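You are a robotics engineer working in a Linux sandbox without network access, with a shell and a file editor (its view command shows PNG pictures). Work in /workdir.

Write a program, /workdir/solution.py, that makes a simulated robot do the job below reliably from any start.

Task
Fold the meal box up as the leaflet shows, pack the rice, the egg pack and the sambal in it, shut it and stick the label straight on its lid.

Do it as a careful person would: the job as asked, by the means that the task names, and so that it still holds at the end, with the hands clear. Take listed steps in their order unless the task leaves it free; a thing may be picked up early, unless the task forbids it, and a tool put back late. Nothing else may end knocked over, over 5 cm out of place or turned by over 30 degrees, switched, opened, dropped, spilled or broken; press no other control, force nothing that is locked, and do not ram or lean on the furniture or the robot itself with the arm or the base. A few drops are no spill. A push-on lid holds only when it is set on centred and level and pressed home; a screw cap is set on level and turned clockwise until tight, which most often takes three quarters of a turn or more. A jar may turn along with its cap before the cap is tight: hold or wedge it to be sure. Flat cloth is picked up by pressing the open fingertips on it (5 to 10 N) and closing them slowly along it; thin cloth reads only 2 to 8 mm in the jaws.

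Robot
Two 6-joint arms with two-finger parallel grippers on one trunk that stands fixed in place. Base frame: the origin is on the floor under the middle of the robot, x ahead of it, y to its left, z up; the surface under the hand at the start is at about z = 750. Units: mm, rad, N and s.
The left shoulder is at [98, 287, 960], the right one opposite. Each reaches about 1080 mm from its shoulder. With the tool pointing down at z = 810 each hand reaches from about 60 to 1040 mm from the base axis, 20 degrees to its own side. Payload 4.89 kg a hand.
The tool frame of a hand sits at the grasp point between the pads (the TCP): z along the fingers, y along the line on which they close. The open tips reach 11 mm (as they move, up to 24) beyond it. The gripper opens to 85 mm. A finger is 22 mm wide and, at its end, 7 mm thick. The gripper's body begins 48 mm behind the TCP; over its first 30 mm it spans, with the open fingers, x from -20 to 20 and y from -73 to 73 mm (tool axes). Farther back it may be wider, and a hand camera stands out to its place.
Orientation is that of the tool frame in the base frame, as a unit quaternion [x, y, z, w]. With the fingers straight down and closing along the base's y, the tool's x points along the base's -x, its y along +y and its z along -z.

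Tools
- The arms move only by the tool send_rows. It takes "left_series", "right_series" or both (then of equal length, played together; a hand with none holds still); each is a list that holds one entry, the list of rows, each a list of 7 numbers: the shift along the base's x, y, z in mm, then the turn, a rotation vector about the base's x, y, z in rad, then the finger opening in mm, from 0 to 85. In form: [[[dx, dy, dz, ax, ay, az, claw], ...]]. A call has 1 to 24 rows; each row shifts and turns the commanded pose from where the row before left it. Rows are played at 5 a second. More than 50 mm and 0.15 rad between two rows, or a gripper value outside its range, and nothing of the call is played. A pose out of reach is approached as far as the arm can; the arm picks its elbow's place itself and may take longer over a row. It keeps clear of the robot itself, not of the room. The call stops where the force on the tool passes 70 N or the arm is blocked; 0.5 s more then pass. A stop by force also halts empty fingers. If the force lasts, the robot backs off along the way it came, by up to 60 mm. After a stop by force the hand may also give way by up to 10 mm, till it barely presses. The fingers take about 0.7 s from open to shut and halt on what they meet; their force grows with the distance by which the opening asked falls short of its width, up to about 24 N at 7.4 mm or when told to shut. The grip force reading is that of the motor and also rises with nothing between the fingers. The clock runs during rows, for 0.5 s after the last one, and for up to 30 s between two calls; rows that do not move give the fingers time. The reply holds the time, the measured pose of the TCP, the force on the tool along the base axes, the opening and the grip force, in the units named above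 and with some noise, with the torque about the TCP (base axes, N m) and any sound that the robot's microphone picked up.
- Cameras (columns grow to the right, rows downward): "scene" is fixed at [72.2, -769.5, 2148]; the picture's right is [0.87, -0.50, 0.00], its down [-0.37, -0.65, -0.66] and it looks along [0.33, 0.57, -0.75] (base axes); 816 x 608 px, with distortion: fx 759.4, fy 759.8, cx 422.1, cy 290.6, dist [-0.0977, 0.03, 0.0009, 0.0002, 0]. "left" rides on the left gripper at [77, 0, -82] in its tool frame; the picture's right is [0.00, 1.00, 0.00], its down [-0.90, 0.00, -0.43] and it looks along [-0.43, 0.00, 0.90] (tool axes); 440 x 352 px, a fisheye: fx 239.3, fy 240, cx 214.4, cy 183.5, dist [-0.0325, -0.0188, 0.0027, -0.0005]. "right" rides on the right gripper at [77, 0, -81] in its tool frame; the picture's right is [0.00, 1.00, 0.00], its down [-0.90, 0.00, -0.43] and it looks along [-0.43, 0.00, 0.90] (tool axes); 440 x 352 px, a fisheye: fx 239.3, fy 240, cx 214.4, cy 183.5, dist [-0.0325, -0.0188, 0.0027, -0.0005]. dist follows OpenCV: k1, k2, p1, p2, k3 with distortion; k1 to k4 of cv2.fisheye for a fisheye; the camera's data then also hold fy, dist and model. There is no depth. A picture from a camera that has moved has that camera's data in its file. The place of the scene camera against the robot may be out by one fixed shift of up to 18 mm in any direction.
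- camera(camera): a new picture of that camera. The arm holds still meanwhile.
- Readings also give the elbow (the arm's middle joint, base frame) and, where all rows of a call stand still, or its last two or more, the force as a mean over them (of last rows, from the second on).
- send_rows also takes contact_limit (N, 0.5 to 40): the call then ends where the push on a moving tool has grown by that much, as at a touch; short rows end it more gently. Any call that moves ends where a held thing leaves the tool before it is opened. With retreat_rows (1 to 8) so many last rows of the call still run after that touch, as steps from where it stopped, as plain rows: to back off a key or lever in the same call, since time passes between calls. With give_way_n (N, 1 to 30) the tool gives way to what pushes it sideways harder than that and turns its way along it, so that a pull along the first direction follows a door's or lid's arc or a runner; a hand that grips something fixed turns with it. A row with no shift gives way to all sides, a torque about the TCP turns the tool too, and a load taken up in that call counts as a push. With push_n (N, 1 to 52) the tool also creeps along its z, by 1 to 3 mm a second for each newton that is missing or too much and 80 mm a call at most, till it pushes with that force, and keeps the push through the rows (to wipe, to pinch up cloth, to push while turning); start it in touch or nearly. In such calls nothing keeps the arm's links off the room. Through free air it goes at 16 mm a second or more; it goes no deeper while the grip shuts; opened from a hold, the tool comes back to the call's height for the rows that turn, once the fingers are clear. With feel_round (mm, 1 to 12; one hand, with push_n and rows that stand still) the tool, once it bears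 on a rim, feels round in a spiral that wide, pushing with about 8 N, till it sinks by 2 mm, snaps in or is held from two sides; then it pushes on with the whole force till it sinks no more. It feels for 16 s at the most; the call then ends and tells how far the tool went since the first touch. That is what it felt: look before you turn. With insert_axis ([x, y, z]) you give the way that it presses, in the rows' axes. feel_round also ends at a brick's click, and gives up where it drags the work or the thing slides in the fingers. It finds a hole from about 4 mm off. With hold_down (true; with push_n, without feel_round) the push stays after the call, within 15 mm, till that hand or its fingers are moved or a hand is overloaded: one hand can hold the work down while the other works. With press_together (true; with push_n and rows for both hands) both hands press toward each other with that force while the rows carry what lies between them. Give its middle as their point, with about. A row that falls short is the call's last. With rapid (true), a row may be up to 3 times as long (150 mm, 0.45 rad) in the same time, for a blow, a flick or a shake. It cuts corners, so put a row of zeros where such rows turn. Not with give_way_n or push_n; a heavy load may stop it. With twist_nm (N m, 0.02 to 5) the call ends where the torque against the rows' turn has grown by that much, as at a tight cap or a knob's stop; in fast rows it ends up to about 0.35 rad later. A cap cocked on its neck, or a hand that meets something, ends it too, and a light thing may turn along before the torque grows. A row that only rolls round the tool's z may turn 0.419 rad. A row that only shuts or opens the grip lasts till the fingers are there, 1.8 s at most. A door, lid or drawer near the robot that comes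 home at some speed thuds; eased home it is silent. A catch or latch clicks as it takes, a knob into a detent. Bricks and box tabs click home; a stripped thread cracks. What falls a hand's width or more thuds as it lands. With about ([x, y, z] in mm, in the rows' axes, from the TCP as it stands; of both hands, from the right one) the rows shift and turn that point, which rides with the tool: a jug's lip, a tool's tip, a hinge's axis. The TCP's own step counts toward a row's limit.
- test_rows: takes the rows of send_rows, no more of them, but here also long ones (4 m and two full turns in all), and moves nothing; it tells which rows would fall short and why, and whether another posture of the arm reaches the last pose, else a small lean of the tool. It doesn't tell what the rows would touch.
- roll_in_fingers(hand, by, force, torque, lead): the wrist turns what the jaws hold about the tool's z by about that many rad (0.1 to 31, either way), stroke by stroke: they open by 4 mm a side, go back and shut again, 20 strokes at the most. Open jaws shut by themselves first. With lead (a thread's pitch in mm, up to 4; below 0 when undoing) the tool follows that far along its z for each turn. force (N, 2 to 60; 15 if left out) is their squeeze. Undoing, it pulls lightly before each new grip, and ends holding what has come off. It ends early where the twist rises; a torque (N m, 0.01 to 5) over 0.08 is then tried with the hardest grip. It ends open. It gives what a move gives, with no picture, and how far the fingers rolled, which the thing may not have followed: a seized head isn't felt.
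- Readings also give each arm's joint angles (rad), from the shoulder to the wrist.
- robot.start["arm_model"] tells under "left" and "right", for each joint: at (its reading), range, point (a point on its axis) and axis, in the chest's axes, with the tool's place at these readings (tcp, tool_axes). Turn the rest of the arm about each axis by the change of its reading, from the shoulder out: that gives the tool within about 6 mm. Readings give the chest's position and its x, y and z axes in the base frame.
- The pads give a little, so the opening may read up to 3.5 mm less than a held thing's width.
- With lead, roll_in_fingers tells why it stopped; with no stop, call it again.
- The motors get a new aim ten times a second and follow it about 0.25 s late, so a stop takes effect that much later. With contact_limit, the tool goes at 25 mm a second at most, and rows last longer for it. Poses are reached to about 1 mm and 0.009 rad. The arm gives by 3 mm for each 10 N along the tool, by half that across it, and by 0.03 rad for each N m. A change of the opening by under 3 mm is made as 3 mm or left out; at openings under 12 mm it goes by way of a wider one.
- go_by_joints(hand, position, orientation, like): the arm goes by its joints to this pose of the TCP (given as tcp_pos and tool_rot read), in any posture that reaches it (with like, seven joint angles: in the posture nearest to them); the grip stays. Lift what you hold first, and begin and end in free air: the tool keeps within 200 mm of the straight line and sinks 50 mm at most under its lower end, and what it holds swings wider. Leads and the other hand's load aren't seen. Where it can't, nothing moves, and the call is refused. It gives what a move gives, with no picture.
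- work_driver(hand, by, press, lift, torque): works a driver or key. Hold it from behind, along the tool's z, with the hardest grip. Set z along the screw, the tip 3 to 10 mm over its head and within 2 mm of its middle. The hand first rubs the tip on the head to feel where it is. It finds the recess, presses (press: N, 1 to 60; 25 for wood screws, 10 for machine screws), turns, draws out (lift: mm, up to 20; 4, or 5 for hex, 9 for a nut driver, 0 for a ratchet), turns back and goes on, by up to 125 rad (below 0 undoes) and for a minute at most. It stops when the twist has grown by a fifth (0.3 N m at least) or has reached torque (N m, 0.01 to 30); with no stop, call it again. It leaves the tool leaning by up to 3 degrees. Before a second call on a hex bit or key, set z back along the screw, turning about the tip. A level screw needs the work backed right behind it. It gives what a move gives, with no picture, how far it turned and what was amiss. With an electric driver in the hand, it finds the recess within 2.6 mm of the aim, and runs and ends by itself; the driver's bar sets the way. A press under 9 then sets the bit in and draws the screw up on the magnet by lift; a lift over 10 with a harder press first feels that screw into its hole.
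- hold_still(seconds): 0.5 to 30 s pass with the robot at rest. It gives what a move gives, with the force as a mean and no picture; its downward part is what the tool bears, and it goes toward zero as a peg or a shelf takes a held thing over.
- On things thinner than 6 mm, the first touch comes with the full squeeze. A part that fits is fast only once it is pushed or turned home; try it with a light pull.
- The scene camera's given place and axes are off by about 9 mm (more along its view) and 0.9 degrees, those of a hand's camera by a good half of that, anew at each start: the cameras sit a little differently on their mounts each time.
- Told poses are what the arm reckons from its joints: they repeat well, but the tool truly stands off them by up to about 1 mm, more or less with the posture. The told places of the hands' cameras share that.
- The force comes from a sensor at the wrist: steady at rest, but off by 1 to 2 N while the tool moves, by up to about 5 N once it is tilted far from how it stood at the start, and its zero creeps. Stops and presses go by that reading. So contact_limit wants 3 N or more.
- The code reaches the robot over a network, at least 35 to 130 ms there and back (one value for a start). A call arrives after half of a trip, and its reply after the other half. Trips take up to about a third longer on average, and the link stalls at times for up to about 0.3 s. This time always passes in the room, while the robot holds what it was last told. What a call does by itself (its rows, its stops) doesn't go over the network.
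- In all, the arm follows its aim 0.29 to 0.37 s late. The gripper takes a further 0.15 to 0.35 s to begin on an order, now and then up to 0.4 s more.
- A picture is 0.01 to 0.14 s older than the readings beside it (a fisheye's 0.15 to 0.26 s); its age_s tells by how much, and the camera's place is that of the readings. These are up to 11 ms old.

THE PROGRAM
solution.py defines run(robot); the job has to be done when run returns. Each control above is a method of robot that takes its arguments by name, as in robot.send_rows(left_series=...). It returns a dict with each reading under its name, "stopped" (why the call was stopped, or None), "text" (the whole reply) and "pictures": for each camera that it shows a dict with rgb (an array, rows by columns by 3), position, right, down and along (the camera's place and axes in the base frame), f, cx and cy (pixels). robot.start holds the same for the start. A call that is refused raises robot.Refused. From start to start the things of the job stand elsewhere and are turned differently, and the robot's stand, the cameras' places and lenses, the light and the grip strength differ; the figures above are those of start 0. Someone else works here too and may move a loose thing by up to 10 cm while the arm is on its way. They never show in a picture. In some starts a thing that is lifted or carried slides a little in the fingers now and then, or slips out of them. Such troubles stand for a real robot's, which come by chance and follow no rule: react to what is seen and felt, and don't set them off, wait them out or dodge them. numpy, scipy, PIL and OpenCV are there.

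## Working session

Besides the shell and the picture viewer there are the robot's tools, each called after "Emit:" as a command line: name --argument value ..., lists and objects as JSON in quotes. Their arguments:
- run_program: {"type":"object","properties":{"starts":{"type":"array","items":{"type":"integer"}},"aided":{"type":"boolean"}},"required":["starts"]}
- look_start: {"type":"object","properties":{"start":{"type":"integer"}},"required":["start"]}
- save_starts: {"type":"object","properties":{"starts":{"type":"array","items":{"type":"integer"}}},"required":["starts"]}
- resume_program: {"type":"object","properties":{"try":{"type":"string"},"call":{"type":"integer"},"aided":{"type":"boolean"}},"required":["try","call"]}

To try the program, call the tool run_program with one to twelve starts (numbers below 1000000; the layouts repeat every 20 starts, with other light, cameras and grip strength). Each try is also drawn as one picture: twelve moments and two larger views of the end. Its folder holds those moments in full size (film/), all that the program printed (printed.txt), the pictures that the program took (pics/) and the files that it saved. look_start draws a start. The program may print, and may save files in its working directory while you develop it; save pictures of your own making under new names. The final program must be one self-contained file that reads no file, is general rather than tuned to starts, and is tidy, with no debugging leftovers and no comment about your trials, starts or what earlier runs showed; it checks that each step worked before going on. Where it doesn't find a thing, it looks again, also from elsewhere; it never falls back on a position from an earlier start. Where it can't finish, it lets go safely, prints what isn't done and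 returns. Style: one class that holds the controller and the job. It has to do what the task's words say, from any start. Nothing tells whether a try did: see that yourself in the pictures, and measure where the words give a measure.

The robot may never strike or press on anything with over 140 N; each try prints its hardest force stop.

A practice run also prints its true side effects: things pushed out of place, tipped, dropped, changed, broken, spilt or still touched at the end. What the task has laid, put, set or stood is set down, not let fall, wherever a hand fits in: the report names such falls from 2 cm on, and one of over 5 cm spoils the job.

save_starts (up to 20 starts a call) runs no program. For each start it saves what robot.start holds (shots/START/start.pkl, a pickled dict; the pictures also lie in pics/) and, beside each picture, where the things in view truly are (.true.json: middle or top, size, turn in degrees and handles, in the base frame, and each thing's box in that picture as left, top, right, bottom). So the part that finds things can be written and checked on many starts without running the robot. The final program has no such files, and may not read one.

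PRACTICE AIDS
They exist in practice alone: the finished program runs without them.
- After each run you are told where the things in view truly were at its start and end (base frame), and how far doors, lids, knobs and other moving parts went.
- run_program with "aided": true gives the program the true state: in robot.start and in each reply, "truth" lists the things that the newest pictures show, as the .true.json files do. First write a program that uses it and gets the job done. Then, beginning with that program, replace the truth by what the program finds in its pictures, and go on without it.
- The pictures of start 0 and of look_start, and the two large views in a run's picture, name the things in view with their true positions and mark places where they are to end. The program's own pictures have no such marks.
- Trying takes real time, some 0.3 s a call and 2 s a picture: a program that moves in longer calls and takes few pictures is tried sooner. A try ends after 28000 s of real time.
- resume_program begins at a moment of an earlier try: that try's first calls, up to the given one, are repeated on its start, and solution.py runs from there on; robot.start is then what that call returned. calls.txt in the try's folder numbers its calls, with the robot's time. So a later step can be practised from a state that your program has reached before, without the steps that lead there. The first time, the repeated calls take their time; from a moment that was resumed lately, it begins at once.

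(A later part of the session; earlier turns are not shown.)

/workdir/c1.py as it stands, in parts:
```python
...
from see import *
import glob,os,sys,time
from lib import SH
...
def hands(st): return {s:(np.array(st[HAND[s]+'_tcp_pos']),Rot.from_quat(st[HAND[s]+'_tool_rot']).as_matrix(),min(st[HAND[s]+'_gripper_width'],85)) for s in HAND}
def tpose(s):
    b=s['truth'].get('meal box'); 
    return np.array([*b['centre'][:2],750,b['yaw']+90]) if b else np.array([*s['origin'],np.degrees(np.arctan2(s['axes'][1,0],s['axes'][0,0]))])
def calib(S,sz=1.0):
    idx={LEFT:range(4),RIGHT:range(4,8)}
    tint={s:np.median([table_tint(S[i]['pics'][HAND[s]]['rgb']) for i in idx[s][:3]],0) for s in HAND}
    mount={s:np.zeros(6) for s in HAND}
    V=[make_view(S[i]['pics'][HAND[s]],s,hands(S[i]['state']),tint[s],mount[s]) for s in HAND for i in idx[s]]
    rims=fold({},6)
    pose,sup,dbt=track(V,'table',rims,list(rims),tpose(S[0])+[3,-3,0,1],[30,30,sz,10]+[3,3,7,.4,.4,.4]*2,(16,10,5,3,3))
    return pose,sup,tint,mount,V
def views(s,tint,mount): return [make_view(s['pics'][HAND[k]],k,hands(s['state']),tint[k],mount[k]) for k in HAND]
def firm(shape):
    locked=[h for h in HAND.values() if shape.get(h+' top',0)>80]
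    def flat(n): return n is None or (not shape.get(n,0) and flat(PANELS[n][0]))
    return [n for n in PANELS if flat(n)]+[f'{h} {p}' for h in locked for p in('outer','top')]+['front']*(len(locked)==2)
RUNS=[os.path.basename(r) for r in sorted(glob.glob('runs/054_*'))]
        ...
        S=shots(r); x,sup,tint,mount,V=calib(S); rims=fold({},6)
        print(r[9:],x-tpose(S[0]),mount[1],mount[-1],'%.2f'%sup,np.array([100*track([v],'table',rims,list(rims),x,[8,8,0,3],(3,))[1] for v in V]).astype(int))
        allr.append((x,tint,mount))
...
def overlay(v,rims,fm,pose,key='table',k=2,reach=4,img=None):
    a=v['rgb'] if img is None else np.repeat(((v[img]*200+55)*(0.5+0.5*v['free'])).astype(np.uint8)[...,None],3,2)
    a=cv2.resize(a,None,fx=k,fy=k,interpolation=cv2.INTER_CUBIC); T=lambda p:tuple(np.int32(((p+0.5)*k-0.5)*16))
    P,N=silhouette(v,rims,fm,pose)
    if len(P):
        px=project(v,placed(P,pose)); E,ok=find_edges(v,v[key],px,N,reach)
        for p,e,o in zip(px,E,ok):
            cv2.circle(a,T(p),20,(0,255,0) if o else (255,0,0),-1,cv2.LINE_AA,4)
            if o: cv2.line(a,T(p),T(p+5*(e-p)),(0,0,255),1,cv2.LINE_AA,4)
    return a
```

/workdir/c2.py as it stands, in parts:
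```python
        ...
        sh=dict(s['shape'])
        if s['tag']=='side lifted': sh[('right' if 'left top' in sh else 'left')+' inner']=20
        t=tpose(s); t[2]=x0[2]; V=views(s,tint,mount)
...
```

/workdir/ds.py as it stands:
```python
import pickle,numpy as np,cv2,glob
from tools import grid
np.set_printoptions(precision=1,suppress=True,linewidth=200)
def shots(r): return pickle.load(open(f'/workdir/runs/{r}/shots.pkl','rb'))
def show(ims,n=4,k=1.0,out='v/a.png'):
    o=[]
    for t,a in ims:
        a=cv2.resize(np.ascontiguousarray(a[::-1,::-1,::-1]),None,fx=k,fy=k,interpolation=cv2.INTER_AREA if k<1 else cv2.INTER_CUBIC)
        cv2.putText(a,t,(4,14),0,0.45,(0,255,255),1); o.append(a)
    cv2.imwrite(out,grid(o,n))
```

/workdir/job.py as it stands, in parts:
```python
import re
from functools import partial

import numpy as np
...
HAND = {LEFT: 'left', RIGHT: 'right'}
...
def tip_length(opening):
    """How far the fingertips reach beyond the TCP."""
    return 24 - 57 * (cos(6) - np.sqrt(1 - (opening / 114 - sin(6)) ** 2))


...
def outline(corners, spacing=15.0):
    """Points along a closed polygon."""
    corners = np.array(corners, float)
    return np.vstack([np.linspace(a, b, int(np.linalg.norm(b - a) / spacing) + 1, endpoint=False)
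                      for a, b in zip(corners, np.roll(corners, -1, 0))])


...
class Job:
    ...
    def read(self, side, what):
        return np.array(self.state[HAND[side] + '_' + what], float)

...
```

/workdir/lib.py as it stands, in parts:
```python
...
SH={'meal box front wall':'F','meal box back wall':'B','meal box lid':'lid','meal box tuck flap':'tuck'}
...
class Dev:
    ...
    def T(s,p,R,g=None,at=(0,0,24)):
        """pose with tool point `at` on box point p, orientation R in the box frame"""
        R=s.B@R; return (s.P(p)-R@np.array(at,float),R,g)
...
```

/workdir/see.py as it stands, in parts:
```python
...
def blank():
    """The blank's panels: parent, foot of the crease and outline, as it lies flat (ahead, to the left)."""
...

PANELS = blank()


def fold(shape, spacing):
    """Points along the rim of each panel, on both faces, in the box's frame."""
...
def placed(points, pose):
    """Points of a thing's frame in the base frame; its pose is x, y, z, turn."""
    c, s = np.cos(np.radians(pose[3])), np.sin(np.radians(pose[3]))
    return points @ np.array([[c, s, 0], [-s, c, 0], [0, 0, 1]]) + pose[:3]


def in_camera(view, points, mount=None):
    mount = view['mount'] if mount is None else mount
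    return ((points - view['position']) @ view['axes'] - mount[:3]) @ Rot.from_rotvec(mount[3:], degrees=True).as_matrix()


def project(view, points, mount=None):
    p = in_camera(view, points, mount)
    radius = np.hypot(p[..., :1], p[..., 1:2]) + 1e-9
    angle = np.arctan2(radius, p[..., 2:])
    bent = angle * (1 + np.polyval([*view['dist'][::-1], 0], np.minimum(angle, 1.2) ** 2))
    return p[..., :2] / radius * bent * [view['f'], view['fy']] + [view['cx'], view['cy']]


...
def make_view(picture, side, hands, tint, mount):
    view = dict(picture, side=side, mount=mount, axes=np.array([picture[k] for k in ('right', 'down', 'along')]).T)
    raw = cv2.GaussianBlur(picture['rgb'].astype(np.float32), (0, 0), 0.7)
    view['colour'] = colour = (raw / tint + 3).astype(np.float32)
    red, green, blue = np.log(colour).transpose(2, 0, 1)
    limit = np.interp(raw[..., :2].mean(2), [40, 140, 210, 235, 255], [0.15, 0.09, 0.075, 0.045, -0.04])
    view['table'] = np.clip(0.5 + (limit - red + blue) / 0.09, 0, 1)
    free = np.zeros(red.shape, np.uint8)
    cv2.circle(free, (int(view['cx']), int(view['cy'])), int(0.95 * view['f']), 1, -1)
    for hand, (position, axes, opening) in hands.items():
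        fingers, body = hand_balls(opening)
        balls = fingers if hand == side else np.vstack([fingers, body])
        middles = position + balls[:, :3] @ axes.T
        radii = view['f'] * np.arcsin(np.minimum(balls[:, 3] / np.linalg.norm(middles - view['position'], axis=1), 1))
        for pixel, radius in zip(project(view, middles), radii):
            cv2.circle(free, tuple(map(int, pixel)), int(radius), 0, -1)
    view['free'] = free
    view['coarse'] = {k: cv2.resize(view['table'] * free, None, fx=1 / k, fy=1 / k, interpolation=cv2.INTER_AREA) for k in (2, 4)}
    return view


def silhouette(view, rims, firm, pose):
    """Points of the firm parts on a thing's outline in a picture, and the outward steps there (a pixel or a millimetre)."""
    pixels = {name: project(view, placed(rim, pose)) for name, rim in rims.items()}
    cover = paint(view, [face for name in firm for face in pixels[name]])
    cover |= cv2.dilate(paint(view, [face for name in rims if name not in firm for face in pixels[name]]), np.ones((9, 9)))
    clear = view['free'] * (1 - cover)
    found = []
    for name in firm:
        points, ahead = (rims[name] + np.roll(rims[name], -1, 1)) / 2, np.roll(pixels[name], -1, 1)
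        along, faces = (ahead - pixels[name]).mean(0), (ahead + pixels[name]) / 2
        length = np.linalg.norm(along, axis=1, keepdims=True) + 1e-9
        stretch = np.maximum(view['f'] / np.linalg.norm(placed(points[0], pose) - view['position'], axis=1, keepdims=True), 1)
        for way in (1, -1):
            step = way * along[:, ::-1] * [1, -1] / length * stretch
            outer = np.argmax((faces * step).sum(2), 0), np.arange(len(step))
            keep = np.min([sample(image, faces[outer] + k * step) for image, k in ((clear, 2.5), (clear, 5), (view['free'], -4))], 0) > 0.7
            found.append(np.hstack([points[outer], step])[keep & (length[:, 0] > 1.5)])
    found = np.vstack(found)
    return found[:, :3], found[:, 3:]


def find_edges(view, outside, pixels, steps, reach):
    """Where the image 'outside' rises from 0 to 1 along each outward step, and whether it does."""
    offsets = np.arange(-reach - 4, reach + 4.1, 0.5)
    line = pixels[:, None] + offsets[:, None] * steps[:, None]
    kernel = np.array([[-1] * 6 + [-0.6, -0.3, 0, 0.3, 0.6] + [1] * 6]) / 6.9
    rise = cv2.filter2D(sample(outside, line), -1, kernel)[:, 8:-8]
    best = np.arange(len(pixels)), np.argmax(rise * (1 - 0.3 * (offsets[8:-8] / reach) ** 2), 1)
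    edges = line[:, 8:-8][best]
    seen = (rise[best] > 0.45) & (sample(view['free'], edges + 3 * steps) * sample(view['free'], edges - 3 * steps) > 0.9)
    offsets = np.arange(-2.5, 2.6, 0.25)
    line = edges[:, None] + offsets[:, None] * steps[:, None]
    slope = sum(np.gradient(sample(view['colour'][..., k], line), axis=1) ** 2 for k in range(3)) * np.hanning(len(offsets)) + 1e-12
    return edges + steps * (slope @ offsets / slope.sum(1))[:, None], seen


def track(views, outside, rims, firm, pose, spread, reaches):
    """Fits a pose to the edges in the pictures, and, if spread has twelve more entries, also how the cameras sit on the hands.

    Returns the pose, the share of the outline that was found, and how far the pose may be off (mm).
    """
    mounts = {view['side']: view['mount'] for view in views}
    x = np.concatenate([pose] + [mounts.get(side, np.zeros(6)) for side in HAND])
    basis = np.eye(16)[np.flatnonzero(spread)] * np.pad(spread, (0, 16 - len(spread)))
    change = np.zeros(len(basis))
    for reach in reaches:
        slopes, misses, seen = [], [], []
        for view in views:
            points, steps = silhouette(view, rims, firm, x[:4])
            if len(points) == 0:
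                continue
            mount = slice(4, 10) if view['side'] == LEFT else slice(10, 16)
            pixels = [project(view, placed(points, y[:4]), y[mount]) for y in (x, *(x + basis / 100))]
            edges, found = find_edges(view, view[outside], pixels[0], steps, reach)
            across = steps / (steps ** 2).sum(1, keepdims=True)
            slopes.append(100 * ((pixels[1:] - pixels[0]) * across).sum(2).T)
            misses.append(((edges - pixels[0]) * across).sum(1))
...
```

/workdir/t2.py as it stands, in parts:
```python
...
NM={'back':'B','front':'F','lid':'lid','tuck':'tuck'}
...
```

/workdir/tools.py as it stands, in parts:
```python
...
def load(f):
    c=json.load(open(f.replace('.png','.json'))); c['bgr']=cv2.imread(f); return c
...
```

View /workdir/v/a.png

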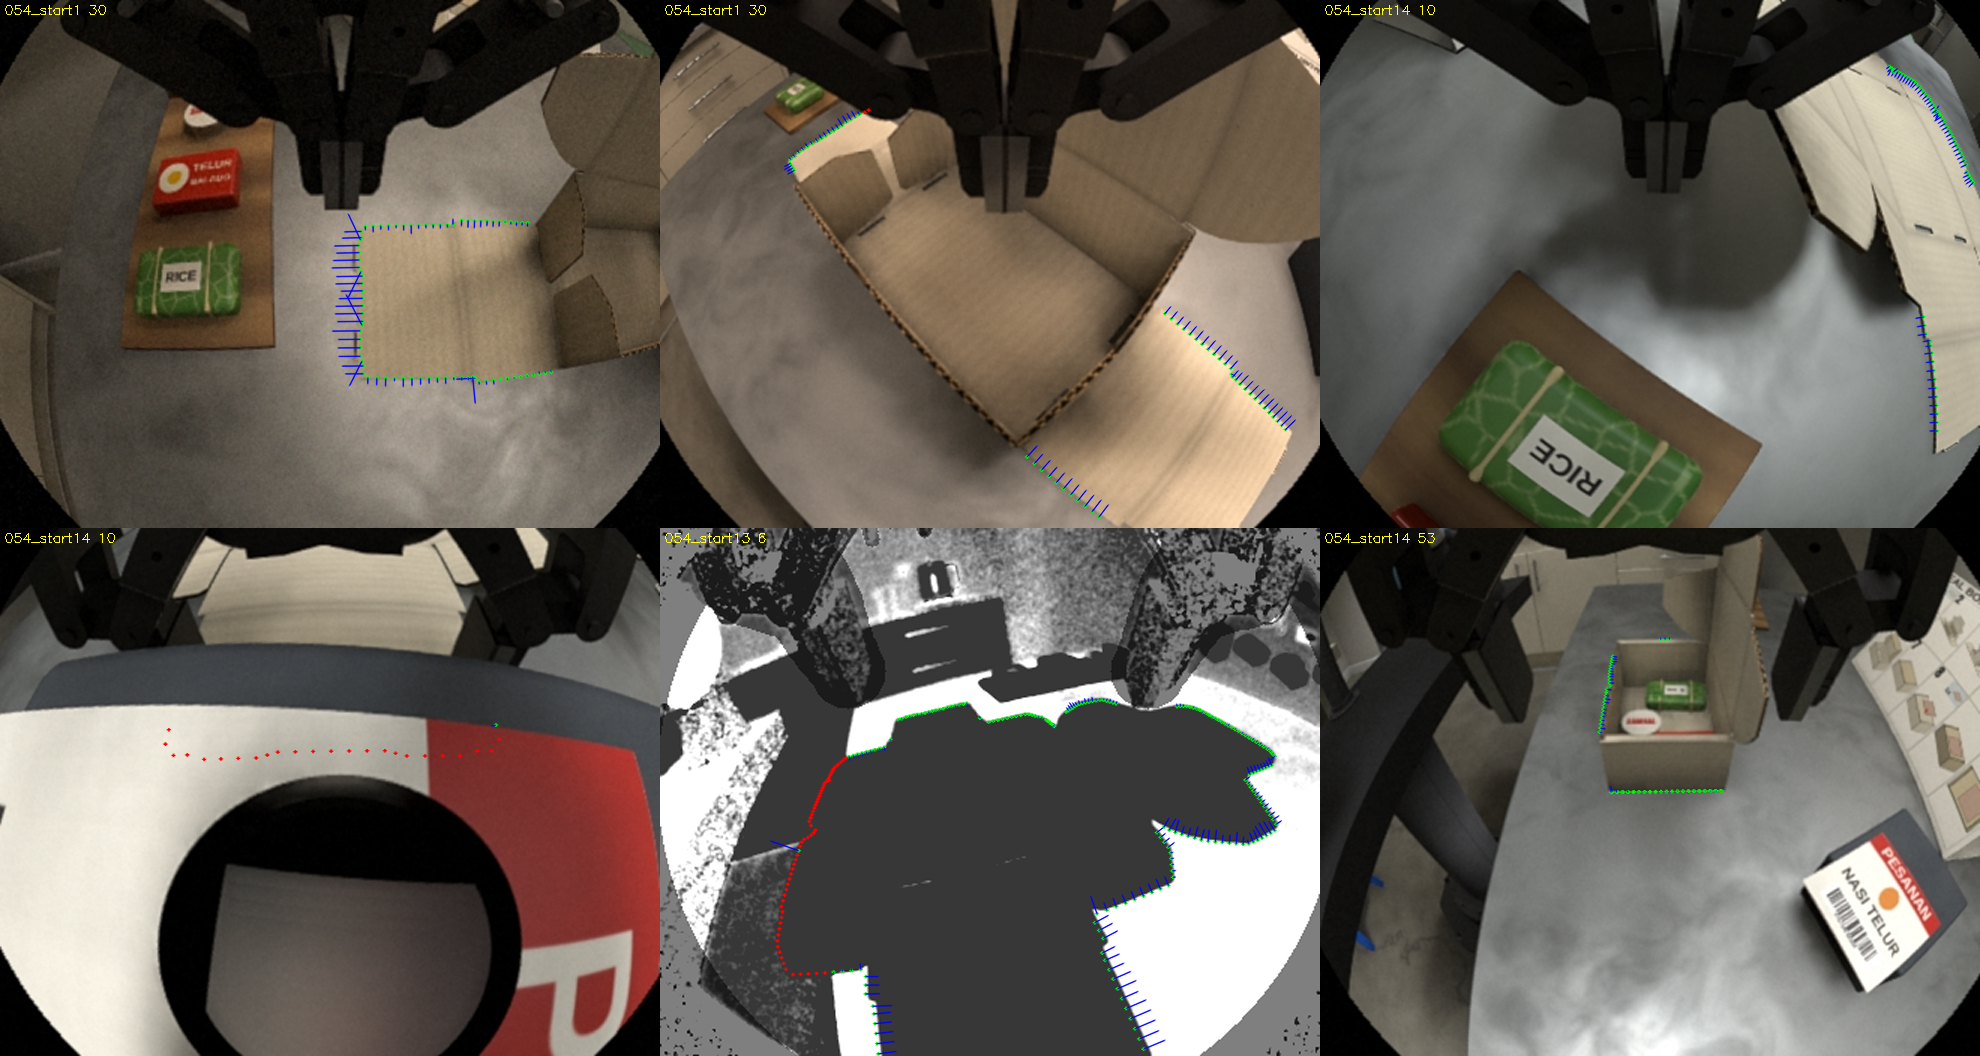

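```bash
cd /workdir; cat > c3.py <<'EOF'
from c1 import *
allr=dict(zip(RUNS,pickle.load(open('/tmp/cal.pkl','rb')))); ims=[]
r='054_start1'; x0,tint,mount=allr[r]; S=shots(r)
for i in (8,9,11,12,21,22,27,28,29,30,31):
    s=S[i]; t=tpose(s); t[2]=x0[2]; sh=s['shape']; V=views(s,tint,mount)
    print(i,t,[(track([v],'table',fold(sh,6),firm(sh),t,[15,15,0,5],(12,6,3,3))[0]-t) for v in V],s['truth'].get('meal box left inner wall',{}).get('centre'),[s['state'][h+'_joint angles'] for h in('left',)])
EOF
python c3.py
```

```text
8 [425.  -20.  750.2 -14. ] [array([ 0.8, -0.7,  0. ,  0.2]), array([0.8, 0.2, 0. , 0.2])] [475.0, 189.0, 751.0] [[0.248, 0.176, 0.0, 2.225, 2.402, 1.049, -1.571]]
9 [425.  -20.  750.2 -14. ] [array([ 2.2,  3.1,  0. , -0.5]), array([ 0.7, -0.2,  0. ,  0.3])] None [[0.398, 0.497, 0.0, 2.211, 2.793, 1.044, -1.401]]
11 [423.  -18.  750.2 -14. ] [array([ 0.4,  1. ,  0. , -0.2]), array([ 0. , -2. ,  0. , -0.3])] [475.0, 189.0, 752.0] [[0.016, -0.072, 0.0, 2.044, 1.911, 1.314, -1.81]]
12 [423.  -18.  750.2 -14. ] [array([ 1.4,  1.7,  0. , -0. ]), array([ 1. ,  0.3,  0. , -0.1])] [475.0, 189.0, 752.0] [[0.012, -0.073, 0.0, 2.047, 1.909, 1.316, -1.813]]
21 [522.  -21.  750.2 -24. ] [array([0.3, 1.8, 0. , 0.2]), array([-0.1, -0.9,  0. ,  0.4])] [607.0, 175.0, 751.0] [[0.038, 0.269, 0.0, 1.656, 1.824, 1.325, -1.962]]
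22 [522.  -21.  750.2 -24. ] [array([0.9, 2.1, 0. , 0.3]), array([1.8, 2.2, 0. , 0.5])] [607.0, 175.0, 751.0] [[0.04, 0.274, 0.0, 1.648, 1.822, 1.326, -1.96]]
27 [508.  -38.  750.2 -11. ] [array([1.2, 1.8, 0. , 0.3]), array([ 1.3, -0.9,  0. ,  0.3])] [548.0, 173.0, 752.0] [[0.042, 0.087, 0.0, 1.894, 1.944, 1.306, -1.705]]
28 [508.  -38.  750.2 -11. ] [array([1.3, 2. , 0. , 0.2]), array([-0.2, -1.5,  0. ,  0.5])] [548.0, 173.0, 752.0] [[0.042, 0.101, 0.0, 1.878, 1.937, 1.306, -1.723]]
29 [508.  -38.  750.2 -11. ] [array([-0.3,  2.3,  0. ,  0.1]), array([ 0.4, -0.6,  0. ,  0.3])] [548.0, 173.0, 752.0] [[0.045, 0.099, 0.0, 1.878, 1.941, 1.309, -1.716]]
30 [508.  -38.  750.2 -11. ] [array([1.2, 3.6, 0. , 0.3]), array([0.9, 1.8, 0. , 0.5])] [548.0, 173.0, 752.0] [[0.133, 0.237, 0.0, 1.953, 2.19, 1.571, -0.054]]
31 [508.  -38.  750.2 -11. ] [array([1.8, 3.5, 0. , 0.5]), array([0., 0., 0., 0.])] None [[0.133, 0.237, 0.0, 1.953, 2.19, 1.571, -0.056]]
```

```bash
cd /workdir; cat > c4.py <<'EOF'
from c1 import *
from scipy.optimize import least_squares
np.set_printoptions(precision=2)
allr=dict(zip(RUNS,pickle.load(open('/tmp/cal.pkl','rb'))))
for r in sys.argv[1:]:
  r='054_start'+r; x0,tint,mount=allr[r]; S=shots(r); M=[]
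  for i,s in enumerate(S[:32]):
    if s['tag']=='side lifted' or 'left top' in s['shape']: break
    t=tpose(s); t[2]=x0[2]; sh=s['shape']; rims=fold(sh,8)
    for v in views(s,tint,mount):
        if i<8 and (i<4)!=(v['side']>0): continue
        p,sup,d=track([v],'table',rims,firm(sh),t,[15,15,0,5],(12,6,3,3))
        if sup<0.5 or d>3: continue
        P,N=silhouette(v,rims,firm(sh),p); px=project(v,placed(P,p)); E,k=find_edges(v,v['table'],px,N,3); N=N/(N**2).sum(1,keepdims=True); k&=np.abs(((E-px)*N).sum(1))<1.5
        M.append((i,v,P[k],N[k],E[k],tuple(tpose(s))))
  keys=sorted({m[5] for m in M})
  for intr in (0,1):
    sig=np.r_[1.0,([3,3,7,.4,.4,.4]+[1e-4+intr*a for a in(.02,4,4,.02)])*2,[.3,.3,.3]*len(keys)]
    def res(x):
        out=[]
        for i,v,P,N,E,key in M:
            c=x[1:11] if v['side']>0 else x[11:21]; j=21+3*keys.index(key); w=dict(v,f=v['f']*(1+c[6]),fy=v['fy']*(1+c[6]),cx=v['cx']+c[7],cy=v['cy']+c[8],dist=v['dist']+[c[9],0,0,0])
            out.append(((project(w,placed(P,np.array(key)+[x[j],x[j+1],x[0],x[j+2]]),c[:6])-E)*N).sum(1))
        return out
    x=least_squares(lambda x:np.r_[np.concatenate(res(x))/3,x/sig],np.zeros(len(sig)),x_scale=sig).x
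    R=res(x); print(r,'z %.2f'%x[0],'rms %.3f'%np.sqrt(np.mean(np.concatenate(R)**2)),'\n  L',x[1:7]-mount[1],x[7:11]*[100,1,1,100],'R',x[11:17]-mount[-1],x[17:21]*[100,1,1,100])
  print('  ',' '.join('%d%s:%.1f'%(m[0],'RL'[m[1]['side']>0],np.sqrt(np.mean(q**2))) for m,q in zip(M,R)))
EOF
time python c4.py 1 14 7 3
```

```text
054_start1 z 0.49 rms 0.558 
  L [-1.97  0.14  0.21 -0.04  0.19  0.  ] [ 0. -0.  0. -0.] R [-0.1   1.06 -0.07  0.12  0.03  0.03] [ 0. -0.  0. -0.]
054_start1 z 0.17 rms 0.523 
  L [-2.2  -0.18 -0.44 -0.47 -0.18 -0.02] [ 0.59 -1.64  1.56 -0.88] R [-0.35  1.03 -0.42 -0.45 -0.14  0.02] [ 0.36 -0.85  2.28 -0.39]
   0L:0.5 1L:0.4 2L:0.6 3L:0.6 4R:0.4 5R:0.4 6R:0.5 7R:0.5 8L:0.5 8R:0.5 9R:0.5 11R:0.5 12R:0.4 13L:0.5 13R:0.3 14L:0.5 14R:0.4 15R:0.4 17L:0.5 17R:0.4 18R:0.5 19R:0.5 20R:0.5 21L:0.5 21R:0.4 22L:0.6 22R:0.6 23L:0.5 23R:0.2 24L:0.7 24R:0.6 25R:0.5 26L:0.4 26R:0.5 27L:0.4 27R:0.5 28L:0.5 28R:0.8 29L:0.8 29R:0.3 30L:1.1 30R:0.5 31L:1.2
054_start14 z 1.22 rms 0.555 
  L [-1.34  0.13 -0.81 -0.06  0.14 -0.1 ] [ 0.  0.  0. -0.] R [-0.45  1.4  -0.72  0.2   0.12 -0.14] [0. 0. 0. 0.]
054_start14 z 0.69 rms 0.514 
  L [-1.63 -0.95 -2.65 -0.29  0.24 -0.1 ] [ 1.14  0.23  0.32 -1.34] R [-0.7   0.93 -2.04  0.05  0.23 -0.18] [ 0.56  0.25  0.47 -0.16]
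   0L:0.4 1L:0.4 2L:0.6 3L:0.7 4R:0.4 5R:0.4 6R:0.6 7R:0.5 8L:1.4 8R:0.4 9L:0.6 9R:0.4 11L:0.5 11R:0.5 12L:0.3 12R:0.7 13L:0.3 13R:0.3 14L:0.4 14R:0.5 15R:0.4 17L:0.4 17R:0.3 18R:0.3 20R:0.7 21L:0.4 21R:0.4 22L:0.4 22R:0.4 23L:0.3 23R:0.3 24L:0.3 24R:0.6 25R:0.7 26L:0.3 26R:0.6 27L:0.6 27R:0.3 28L:0.3 28R:0.6 29L:0.3 29R:0.5 30L:0.3 30R:0.3 31L:0.5
054_start7 z 0.82 rms 0.454 
  L [0.33 0.31 0.07 0.05 0.   0.02] [ 0.  0.  0. -0.] R [-0.08  1.59  0.44  0.14  0.    0.05] [ 0. -0.  0. -0.]
054_start7 z 0.43 rms 0.424 
  L [ 0.45 -0.02 -2.   -0.41  0.07  0.02] [ 0.85  0.37  1.7  -0.65] R [-0.29  1.35 -0.39 -0.28 -0.15  0.04] [ 0.56 -0.8   1.61 -0.5 ]
   0L:0.4 1L:0.3 2L:0.3 3L:0.4 4R:0.4 5R:0.3 6R:0.5 7R:0.7 8R:0.6 9R:0.5 12R:0.4 13L:0.3 13R:0.3 14L:0.5 14R:0.5 15R:0.6 17L:0.3 17R:0.6 18R:0.7 19R:1.0 20R:0.4 21L:0.3 21R:0.3 22L:0.3 22R:0.3 23L:0.3 23R:0.3 24L:0.4 24R:0.5 25R:0.5 26L:0.3 26R:0.6 27L:0.4 27R:0.4 28L:0.3 28R:0.8 29L:0.2 29R:0.4 30L:0.3 30R:0.3 31L:0.3 31R:0.2
054_start3 z 1.20 rms 0.433 
  L [ 0.55  0.46  0.09  0.03 -0.1   0.07] [ 0. -0.  0. -0.] R [ 0.96  0.6  -0.24  0.06 -0.11  0.09] [ 0. -0.  0. -0.]
054_start3 z 0.82 rms 0.404 
  L [ 0.53 -0.04 -0.79 -0.39 -0.25  0.07] [ 0.69 -0.58  1.42 -0.98] R [ 0.83  0.34 -0.86 -0.28 -0.1   0.09] [ 0.35 -0.05  1.25 -0.28]
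   0L:0.3 1L:0.3 2L:0.3 3L:0.3 4R:0.3 5R:0.3 6R:0.5 7R:0.4 8L:0.4 8R:0.3 9L:0.4 9R:0.3 10L:0.6 10R:0.6 11L:0.4 11R:0.5 13L:0.3 13R:0.3 14L:0.2 14R:0.4 15L:0.3 15R:0.3 16L:0.4 16R:0.5 17R:0.4 19L:0.4 19R:0.3 20R:0.2 22R:0.7 23L:0.3 23R:0.2 24L:0.4 24R:0.3 25L:0.3 25R:0.3 26L:0.4 26R:0.7 27L:0.5 27R:0.7 28L:0.6 28R:0.6 29L:0.5 29R:0.3 30L:0.4 31L:1.0 31R:0.4
real	0m11.023s
user	0m14.831s
sys	0m0.260s
```

```bash
cd /workdir; cat > c3.py <<'EOF'
from c1 import *
allr=dict(zip(RUNS,pickle.load(open('/tmp/cal.pkl','rb')))); ims=[]
for r,c,i in (('1',1,1),('3',-1,7),('7',1,0),('9',-1,5)):
    r='054_start'+r; x0,tint,mount=allr[r]; s=shots(r)[i]; v=views(s,tint,mount)[c<0]; p,R,g=hands(s['state'])[c]; print(s['state'][HAND[c]+'_gripper_width'],R.T@(v['position']-p),tip_length(g))
    k=6; a=(255*(v['rgb']/255.)**0.6).astype(np.uint8); a=cv2.resize(a,None,fx=k,fy=k,interpolation=cv2.INTER_CUBIC)
    for sg in(1,-1):
        for y in(g/2,g/2+7):
            P=np.array([(x,sg*y,z) for x,z in outline([(-11,-20),(11,-20),(11,tip_length(g)),(-11,tip_length(g))],3)])
            for q in project(v,p+P@R.T): cv2.circle(a,tuple(np.int32((q+.5)*k-.5)),1,(0,255,0) if y==g/2 else (255,0,0),-1)
    ims+=[(r,a[210*k:300*k,70*k:150*k]),(r,a[210*k:300*k,280*k:360*k])]
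show(ims,4)
EOF
python c3.py
```

```text
85.1 [ 77.4  -0.7 -81.7] 11.058008123021702
85.1 [ 76.8   0.5 -81.3] 11.058008123021702
85.2 [ 76.2  -0.1 -81.9] 11.058008123021702
85.1 [ 76.1   0.8 -81.5] 11.058008123021702
```

View /workdir/v/a.png

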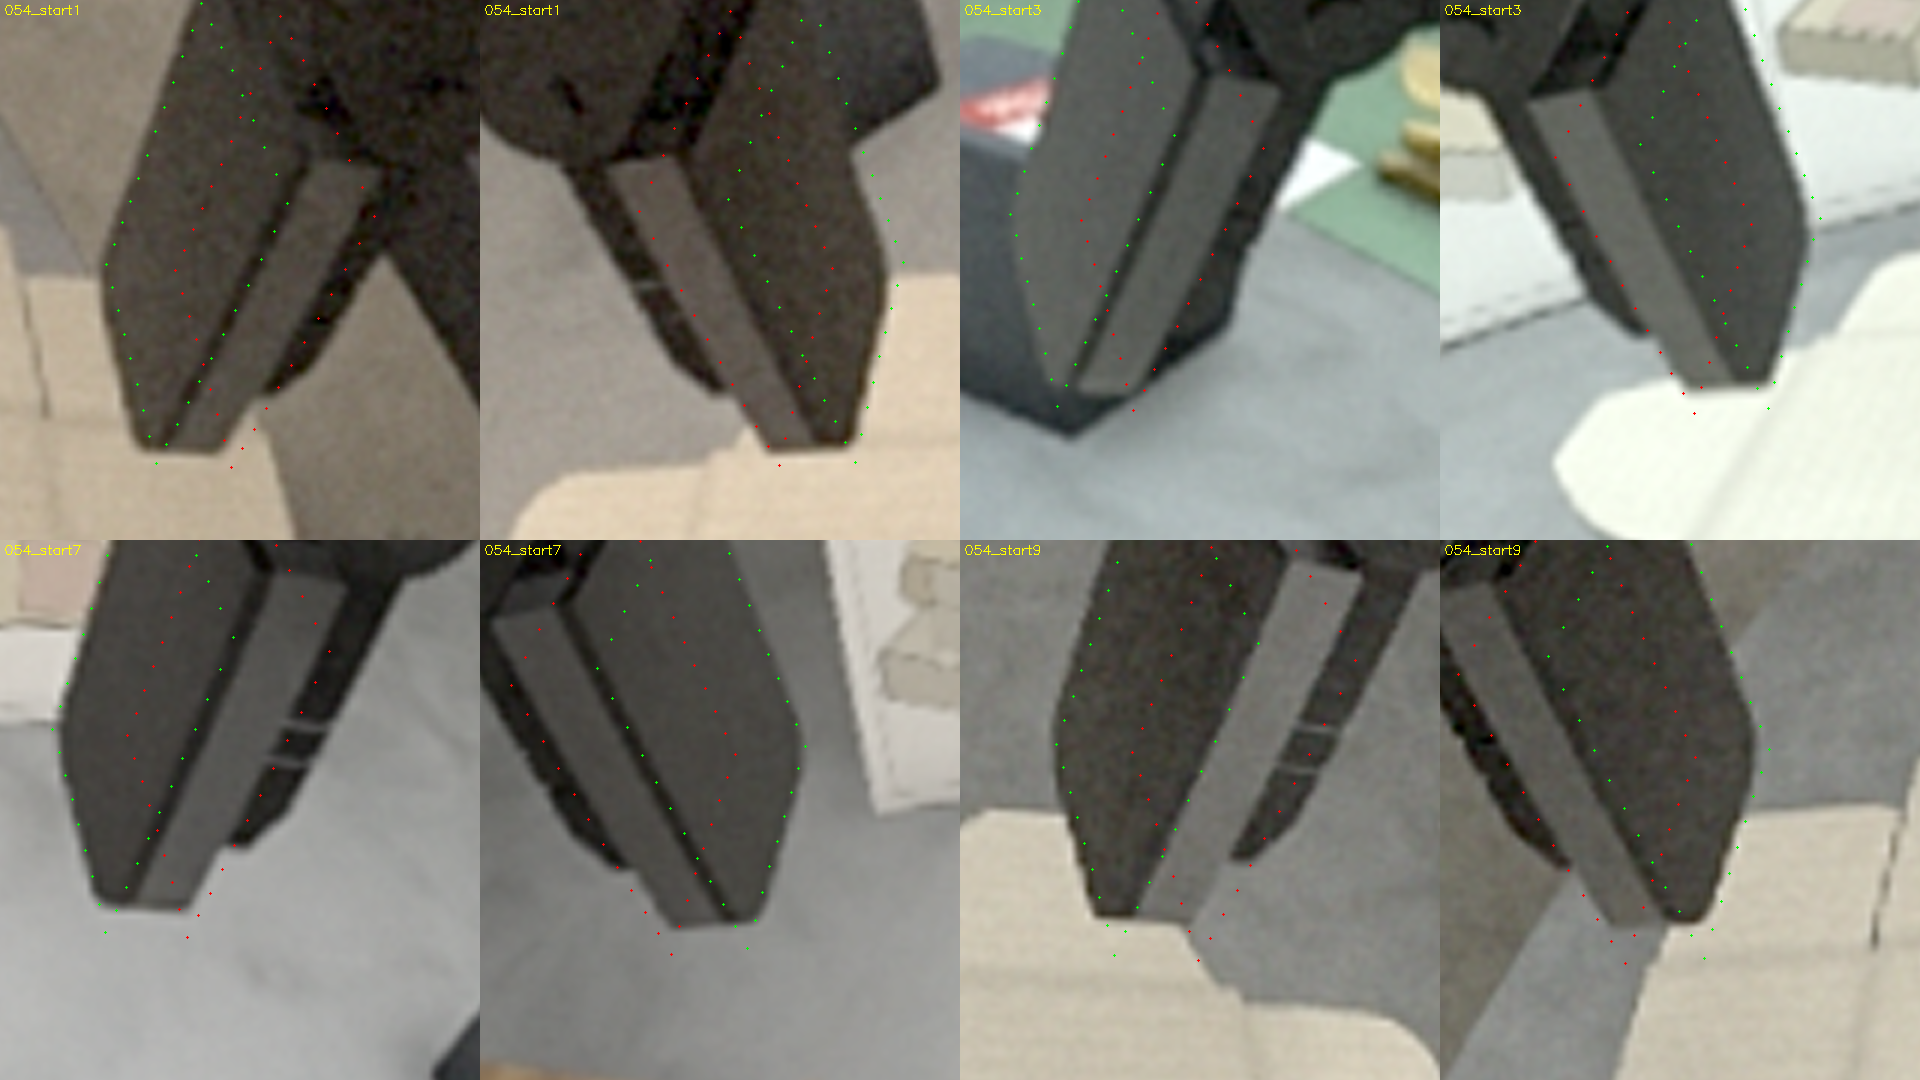

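```bash
cd /workdir; python - <<'EOF'
s=open('see.py').read()
s=s.replace('''    return ((points - view['position']) @ view['axes'] - mount[:3]) @ Rot.from_rotvec(mount[3:], degrees=True).as_matrix()
''','''    return ((points - view['position']) @ view['axes'] - PADS - mount[:3]) @ Rot.from_rotvec(mount[3:], degrees=True).as_matrix() + PADS
''')
s=s.replace("PANELS = blank()\n","PANELS = blank()\nPADS = np.array([0, 30, 113])\n")
s=s.replace("def silhouette(view, rims, firm, pose):","def silhouette(rims, firm, view, pose):")
s=s.replace("def track(views, outside, rims, firm, pose, spread, reaches):","def track(views, outside, edge_points, pose, spread, reaches):")
s=s.replace("points, steps = silhouette(view, rims, firm, x[:4])","points, steps = edge_points(view, x[:4])")
s=s.replace('''def find_edges(''','''PAD = [[(-11, 42.5, -12), (-11, 42.5, 5)], [(-6, 42.5, 11), (6, 42.5, 11)], [(9.5, 44, 10), (9.5, 48, 10)]]
def pad_edges(view, pose):
    """Points on the outline of the open pads in their own camera, and the outward steps there."""
    lines = np.array([np.linspace(a, b, 10) * [1, side, 1] for side in HAND for a, b in PAD])
    along = np.gradient(project(view, lines), axis=1)
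    steps = along[..., ::-1] * [1, -1] / np.linalg.norm(along, axis=2, keepdims=True) * np.sign(lines[..., 1:2])
    return lines.reshape(-1, 3), steps.reshape(-1, 2)


def pad_view(view):
    position, axes = view['hand']
    return dict(view, position=(view['position'] - position) @ axes, axes=axes.T @ view['axes'],
                free=np.ones_like(view['free']), light=np.log(view['colour'].sum(2)) / 0.8)


def find_edges(''')
s=s.replace("view = dict(picture, side=side, mount=mount,","view = dict(picture, side=side, hand=hands[side][:2], mount=mount,")
open('see.py','w').write(s)
s=open('c1.py').read()
s=s.replace("import glob","from functools import partial\nimport glob")
s=s.replace("""    pose,sup,dbt=track(V,'table',rims,list(rims),tpose(S[0])+[3,-3,0,1],[30,30,sz,10]+[3,3,7,.4,.4,.4]*2,(16,10,5,3,3))""",
"""    if pads:
        track([pad_view(v) for v in V],'light',pad_edges,np.zeros(4),[0]*4+[5,5,8,0,0,0]*2,(24,12,6,3,3))
    pose,sup,dbt=track(V,'table',partial(silhouette,rims,list(rims)),tpose(S[0])+[3,-3,0,1],[30,30,sz,10]+([pads,pads,2*pads,.5,.5,.5] if pads else [3,3,7,.4,.4,.4])*2,(16,10,5,3,3))""")
s=s.replace("def calib(S,sz=1.0):","def calib(S,sz=1.0,pads=float(os.environ.get('PADS',0))):")
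s=s.replace("track([v],'table',rims,list(rims),x,","track([v],'table',partial(silhouette,rims,list(rims)),x,").replace("silhouette(v,rims,fm,pose)","silhouette(rims,fm,v,pose)")
s=s.replace("""[f'{h} {p}' for h in locked for p in('outer','top')]+['front']*(len(locked)==2)""","""[f'{h} {p}' for h in locked for p in('outer','top','inner','front ear','back ear')]+['front','back']*(len(locked)==2)+(['lid','tuck','left wing','right wing'] if shape.get('lid',0)>85 else [])""")
open('c1.py','w').write(s)
EOF
cat > c3.py <<'EOF'
from c1 import *
np.set_printoptions(precision=2); A=[];Mn=[]
for r in RUNS:
    x,sup,tint,mount,V=calib(shots(r),pads=0)
    for c in HAND:
        L=[]
        for v in V:
            if v['side']!=c: continue
            v=pad_view(v); P,N=pad_edges(v,None); px=project(v,P); E,k=find_edges(v,v['light'],px,N,5); d=((E-px)*N).sum(1); d[~k]=np.nan; L.append(d)
        d=np.nanmedian(np.array(L).reshape(4,6,10),(0,2)); A.append(d); Mn.append(mount[c]); print(r[9:],c,d,np.isfinite(L).mean().round(2))
print(np.mean(A,0),np.std(A,0)); print(np.mean(A[::2],0),np.mean(A[1::2],0)); print(np.mean(Mn,0),np.std(Mn,0))
EOF
python c3.py 2>&1 | tail -16
```

```text
16 -1 [-1.21 -0.31  0.83  0.51  1.21  0.39] 0.99
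18 1 [ 0.18  0.47  0.99 -0.67 -0.67  0.44] 1.0
18 -1 [-0.88 -0.53 -0.14  0.72  1.17 -0.12] 1.0
19 1 [-1.36 -1.31 -0.83  1.89  1.9  -0.91] 0.97
19 -1 [ 1.32  1.57 -0.3  -1.34 -0.83 -0.14] 0.89
3 1 [-0.68  0.4   0.36 -0.37  0.19  0.42] 0.88
3 -1 [-0.79  0.11 -0.06 -0.45 -0.26 -0.16] 0.94
6 1 [-0.81 -0.81 -0.31  1.27  1.39 -0.45] 0.96
6 -1 [-1.31 -1.08 -0.74  1.88  1.88 -0.9 ] 0.99
7 1 [-0.49  0.64  0.81  0.15  1.71  0.6 ] 0.94
7 -1 [-0.44  0.52  0.96  0.1   0.75  1.1 ] 1.0
9 1 [ 0.27  0.38 -1.88 -0.25  1.11 -1.74] 0.98
9 -1 [-1.32 -0.5  -0.09  1.18  1.88 -0.  ] 1.0
[-0.65  0.02  0.15  0.27  1.02  0.15] [0.9  0.81 0.83 1.01 1.07 0.86]
[-0.68 -0.1   0.17  0.36  1.23  0.11] [-0.62  0.14  0.14  0.17  0.82  0.18]
[ 0.33 -0.49  2.55 -0.07  0.14  0.02] [3.06 2.46 6.71 0.33 0.3  0.28]
```

```bash
cd /workdir; sed -i 's/PAD = \[\[(-11, 42.5, -12), (-11, 42.5, 5)\], \[(-6, 42.5, 11), (6, 42.5, 11)\], \[(9.5, 44, 10), (9.5, 48, 10)\]\]/PAD = [[(-10.8, 42.5, -12), (-10.8, 42.5, 5)], [(-6, 42.5, 11.4), (6, 42.5, 11.4)], [(9.5, 44, 10.1), (9.5, 48, 10.1)]]/' see.py
cat > c2.py <<'EOF'
from c1 import *
from multiprocessing import Pool
def good(S):
    "shots up to where belief and truth part"
    now={}
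    for i,s in enumerate(S):
        now.update({SH[n]:t['now'] for n,t in s['truth'].items() if n in SH})
        sh=dict(s['shape'])
        if s['tag']=='side lifted': sh[('right' if 'left top' in sh else 'left')+' inner']=20
        if sh.get('back',0)>60: [sh.setdefault(h+' back ear',-20) for h in HAND.values()]
        if sh.get('front',0)>60: [sh.setdefault(h+' front ear',-11) for h in HAND.values()]
        bad=[k for k in NM if NM[k] in {SH[n] for n in s['truth'] if n in SH} and abs(now[NM[k]]-sh.get(k,0))>25]
        yield i,s,sh,bad
def one(r):
    rng=np.random.default_rng(0); S=shots(r); x0,sup,tint,mount,V=calib(S); out=[]
    for i,s,sh,bad in good(S):
        if i<8: continue
        if bad: break
        t=tpose(s); t[2]=x0[2]; V=views(s,tint,mount)
        p,sup,d=track(V,'table',partial(silhouette,fold(sh,6),firm(sh)),t+rng.normal(size=4)*[3,3,0,1],[15,15,0,5],(12,6,3,3))
        e=p-t; e[:3]=s['axes'].T@e[:3]; out.append((r[9:],i,s['tag'],e[[0,1,3]],sup,d))
    return x0,tint,mount,out
if __name__=='__main__':
    with Pool(2) as p: R=p.map(one,RUNS)
    pickle.dump([r[:3] for r in R],open('/tmp/cal.pkl','wb'))
    O=sum([r[3] for r in R],[]); E=np.array([o[3] for o in O if o[5]<2.5 and o[4]>.4]); np.set_printoptions(precision=2)
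    print('z',np.array([r[0][2]-750 for r in R])); print(len(O),len(E),'mean',E.mean(0),'rms',np.sqrt((E**2).mean(0)),'max',np.abs(E).max(0))
    if len(sys.argv)>1:
        for o in O:
            if np.abs(o[3]*[1,1,2.5]).max()>2.3 or o[4]<0.5 or o[5]>2.5: print(o[0],o[1],o[2],o[3],'s%.2f d%.1f'%o[4:])
EOF
export OMP_NUM_THREADS=1; PADS=0 python c2.py; PADS=0.6 python c2.py; PADS=0.1 python c2.py;  PADS=0.25 python c2.py 1
```

```text
z [0.39 0.27 0.91 0.38 0.64 0.83 0.38 1.17 0.91 0.76 0.79 1.13]
308 294 mean [ 0.31 -0.12 -0.02] rms [0.83 1.26 0.37] max [2.29 3.81 1.25]
z [0.72 0.58 0.63 0.74 0.8  0.7  0.36 1.09 0.84 0.52 0.95 0.89]
308 294 mean [ 0.27 -0.1   0.01] rms [0.8  1.27 0.37] max [2.28 3.48 1.27]
z [1.   0.76 0.55 1.02 1.08 0.55 0.44 1.11 0.79 0.82 1.23 1.27]
308 294 mean [ 0.2  -0.12  0.04] rms [0.77 1.32 0.37] max [2.24 3.51 1.23]
z [0.89 0.71 0.56 0.94 1.   0.59 0.4  1.09 0.81 0.66 1.14 1.14]
308 294 mean [ 0.22 -0.11  0.03] rms [0.78 1.29 0.37] max [2.27 3.53 1.23]
0 10 side held [ 1.57 -2.35  0.02] s0.99 d0.7
1 22 ear done [0.62 2.54 0.62] s1.00 d0.5
1 30 stood [0.78 2.96 0.4 ] s0.96 d0.4
1 31 held [1.41 3.05 0.51] s1.00 d1.2
1 32 side lifted [-1.06 -1.75  0.05] s0.75 d14.7
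1 58 lid shut [-0.47  2.5   0.06] s0.76 d0.4
11 14 side held [-0.01  2.66 -0.16] s0.99 d0.7
11 20 side held [0.76 1.82 0.04] s1.00 d3.1
11 26 ear done [-0.17  2.52  0.02] s0.94 d0.5
11 30 ear done [-0.    1.15  0.11] s0.49 d0.5
13 10 side held [1.19 3.27 0.24] s0.68 d0.7
13 16 side held [-0.07  2.08  0.  ] s0.74 d2.6
13 18 side held [0.25 2.43 0.11] s0.59 d0.5
13 19 side held [0.98 2.8  0.26] s0.58 d0.5
13 20 ear done [ 0.21 -0.32  0.07] s0.49 d0.5
13 26 ear done [ 1.16  1.73 -0.2 ] s0.48 d0.5
13 33 held [ 0.03  2.5  -0.21] s0.84 d0.5
13 34 side lifted [-0.04 -3.5  -0.5 ] s1.00 d14.8
14 10 side held [4.   4.4  0.58] s0.05 d2.3
14 16 side held [-0.4   0.   -0.05] s1.00 d3.5
14 32 side lifted [-1.4  -1.86 -0.55] s0.93 d15.0
14 44 gripped [-0.94 -1.4   1.22] s0.78 d0.4
14 48 gripped [-0.7  -1.02  1.23] s0.76 d0.4
14 53 wing done [ 1.43 -3.27 -0.31] s0.93 d0.5
16 16 side held [-0.8   2.07 -0.39] s1.00 d3.4
18 10 side held [-1.97  2.56  0.34] s0.77 d0.7
19 8 start [ 1.17  1.49 -1.08] s0.62 d0.3
19 10 side held [ 1.52 -2.37 -0.51] s1.00 d0.6
19 16 side held [-2.05  2.3  -0.1 ] s1.00 d3.5
19 18 side held [-0.23 -1.19  0.14] s0.45 d0.6
6 16 side held [-0.68  2.84  0.16] s0.99 d3.2
6 28 side held [ 0.75 -2.3  -0.28] s0.76 d0.4
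7 16 side held [-1.64  0.95 -0.1 ] s0.71 d2.7
7 18 side held [-0.45 -2.28  0.03] s0.44 d0.6
7 20 ear done [-0.75 -1.08 -0.1 ] s0.48 d0.5
7 34 side lifted [-0.06 -4.57 -0.18] s1.00 d14.5
7 39 held [-1.17 -3.53  0.61] s0.79 d0.8
7 40 side lifted [ 0.18 -1.68  0.14] s1.00 d3.4
7 42 rolled [ 1.66 -2.48 -0.33] s0.66 d0.5
7 43 rolled [ 0.78 -2.69  0.31] s0.82 d0.8
7 46 packed [ 1.43 -2.42 -0.25] s0.53 d0.5
7 47 packed [ 1.97 -2.57 -0.61] s0.63 d0.5
7 48 gripped [ 1.73 -2.32  0.11] s0.73 d0.4
7 51 packed [ 1.12 -2.45  0.11] s0.44 d0.5
9 16 side held [ 0.18  1.44 -0.03] s1.00 d3.0
9 18 side held [-0.1  -0.05  0.43] s0.47 d0.6
```

```bash
cd /workdir; cat > c3.py <<'EOF'
from c1 import *
from c2 import good
allr=dict(zip(RUNS,pickle.load(open('/tmp/cal.pkl','rb')))); ims=[]
for r,c,i,box in (('13',1,19,(120,300,170,240)),('7',1,18,(120,300,170,240)),('6',-1,28,(120,300,170,240)),('1',1,30,(150,330,90,160)),('7',-1,47,(130,310,150,260)),('14',-1,53,(130,310,150,260))):
    r='054_start'+r; x0,tint,mount=allr[r]; _,s,sh,_=list(good(shots(r)))[i]; v=views(s,tint,mount)[c<0]; t=tpose(s)
    k=5; a=(255*(v['rgb']/255.)**0.7).astype(np.uint8); a=cv2.resize(a,None,fx=k,fy=k,interpolation=cv2.INTER_CUBIC); rims=fold(sh,4)
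    for n in firm(sh):
        if 'ear' in n or ('inner' in n and sh.get(n,0)): continue
        for f,col in zip(rims[n],((255,0,0),(0,255,0))):
            for q in project(v,placed(f,t)): cv2.circle(a,tuple(np.int32((q+.5)*k-.5)),1,col,-1)
    a=a[box[2]*k:box[3]*k,box[0]*k:box[1]*k]; ims.append((r+' %d'%i,np.pad(a,((0,550-len(a)),(0,0),(0,0)))))
show(ims,2)
EOF
python c3.py
```

```text
(no output)
```

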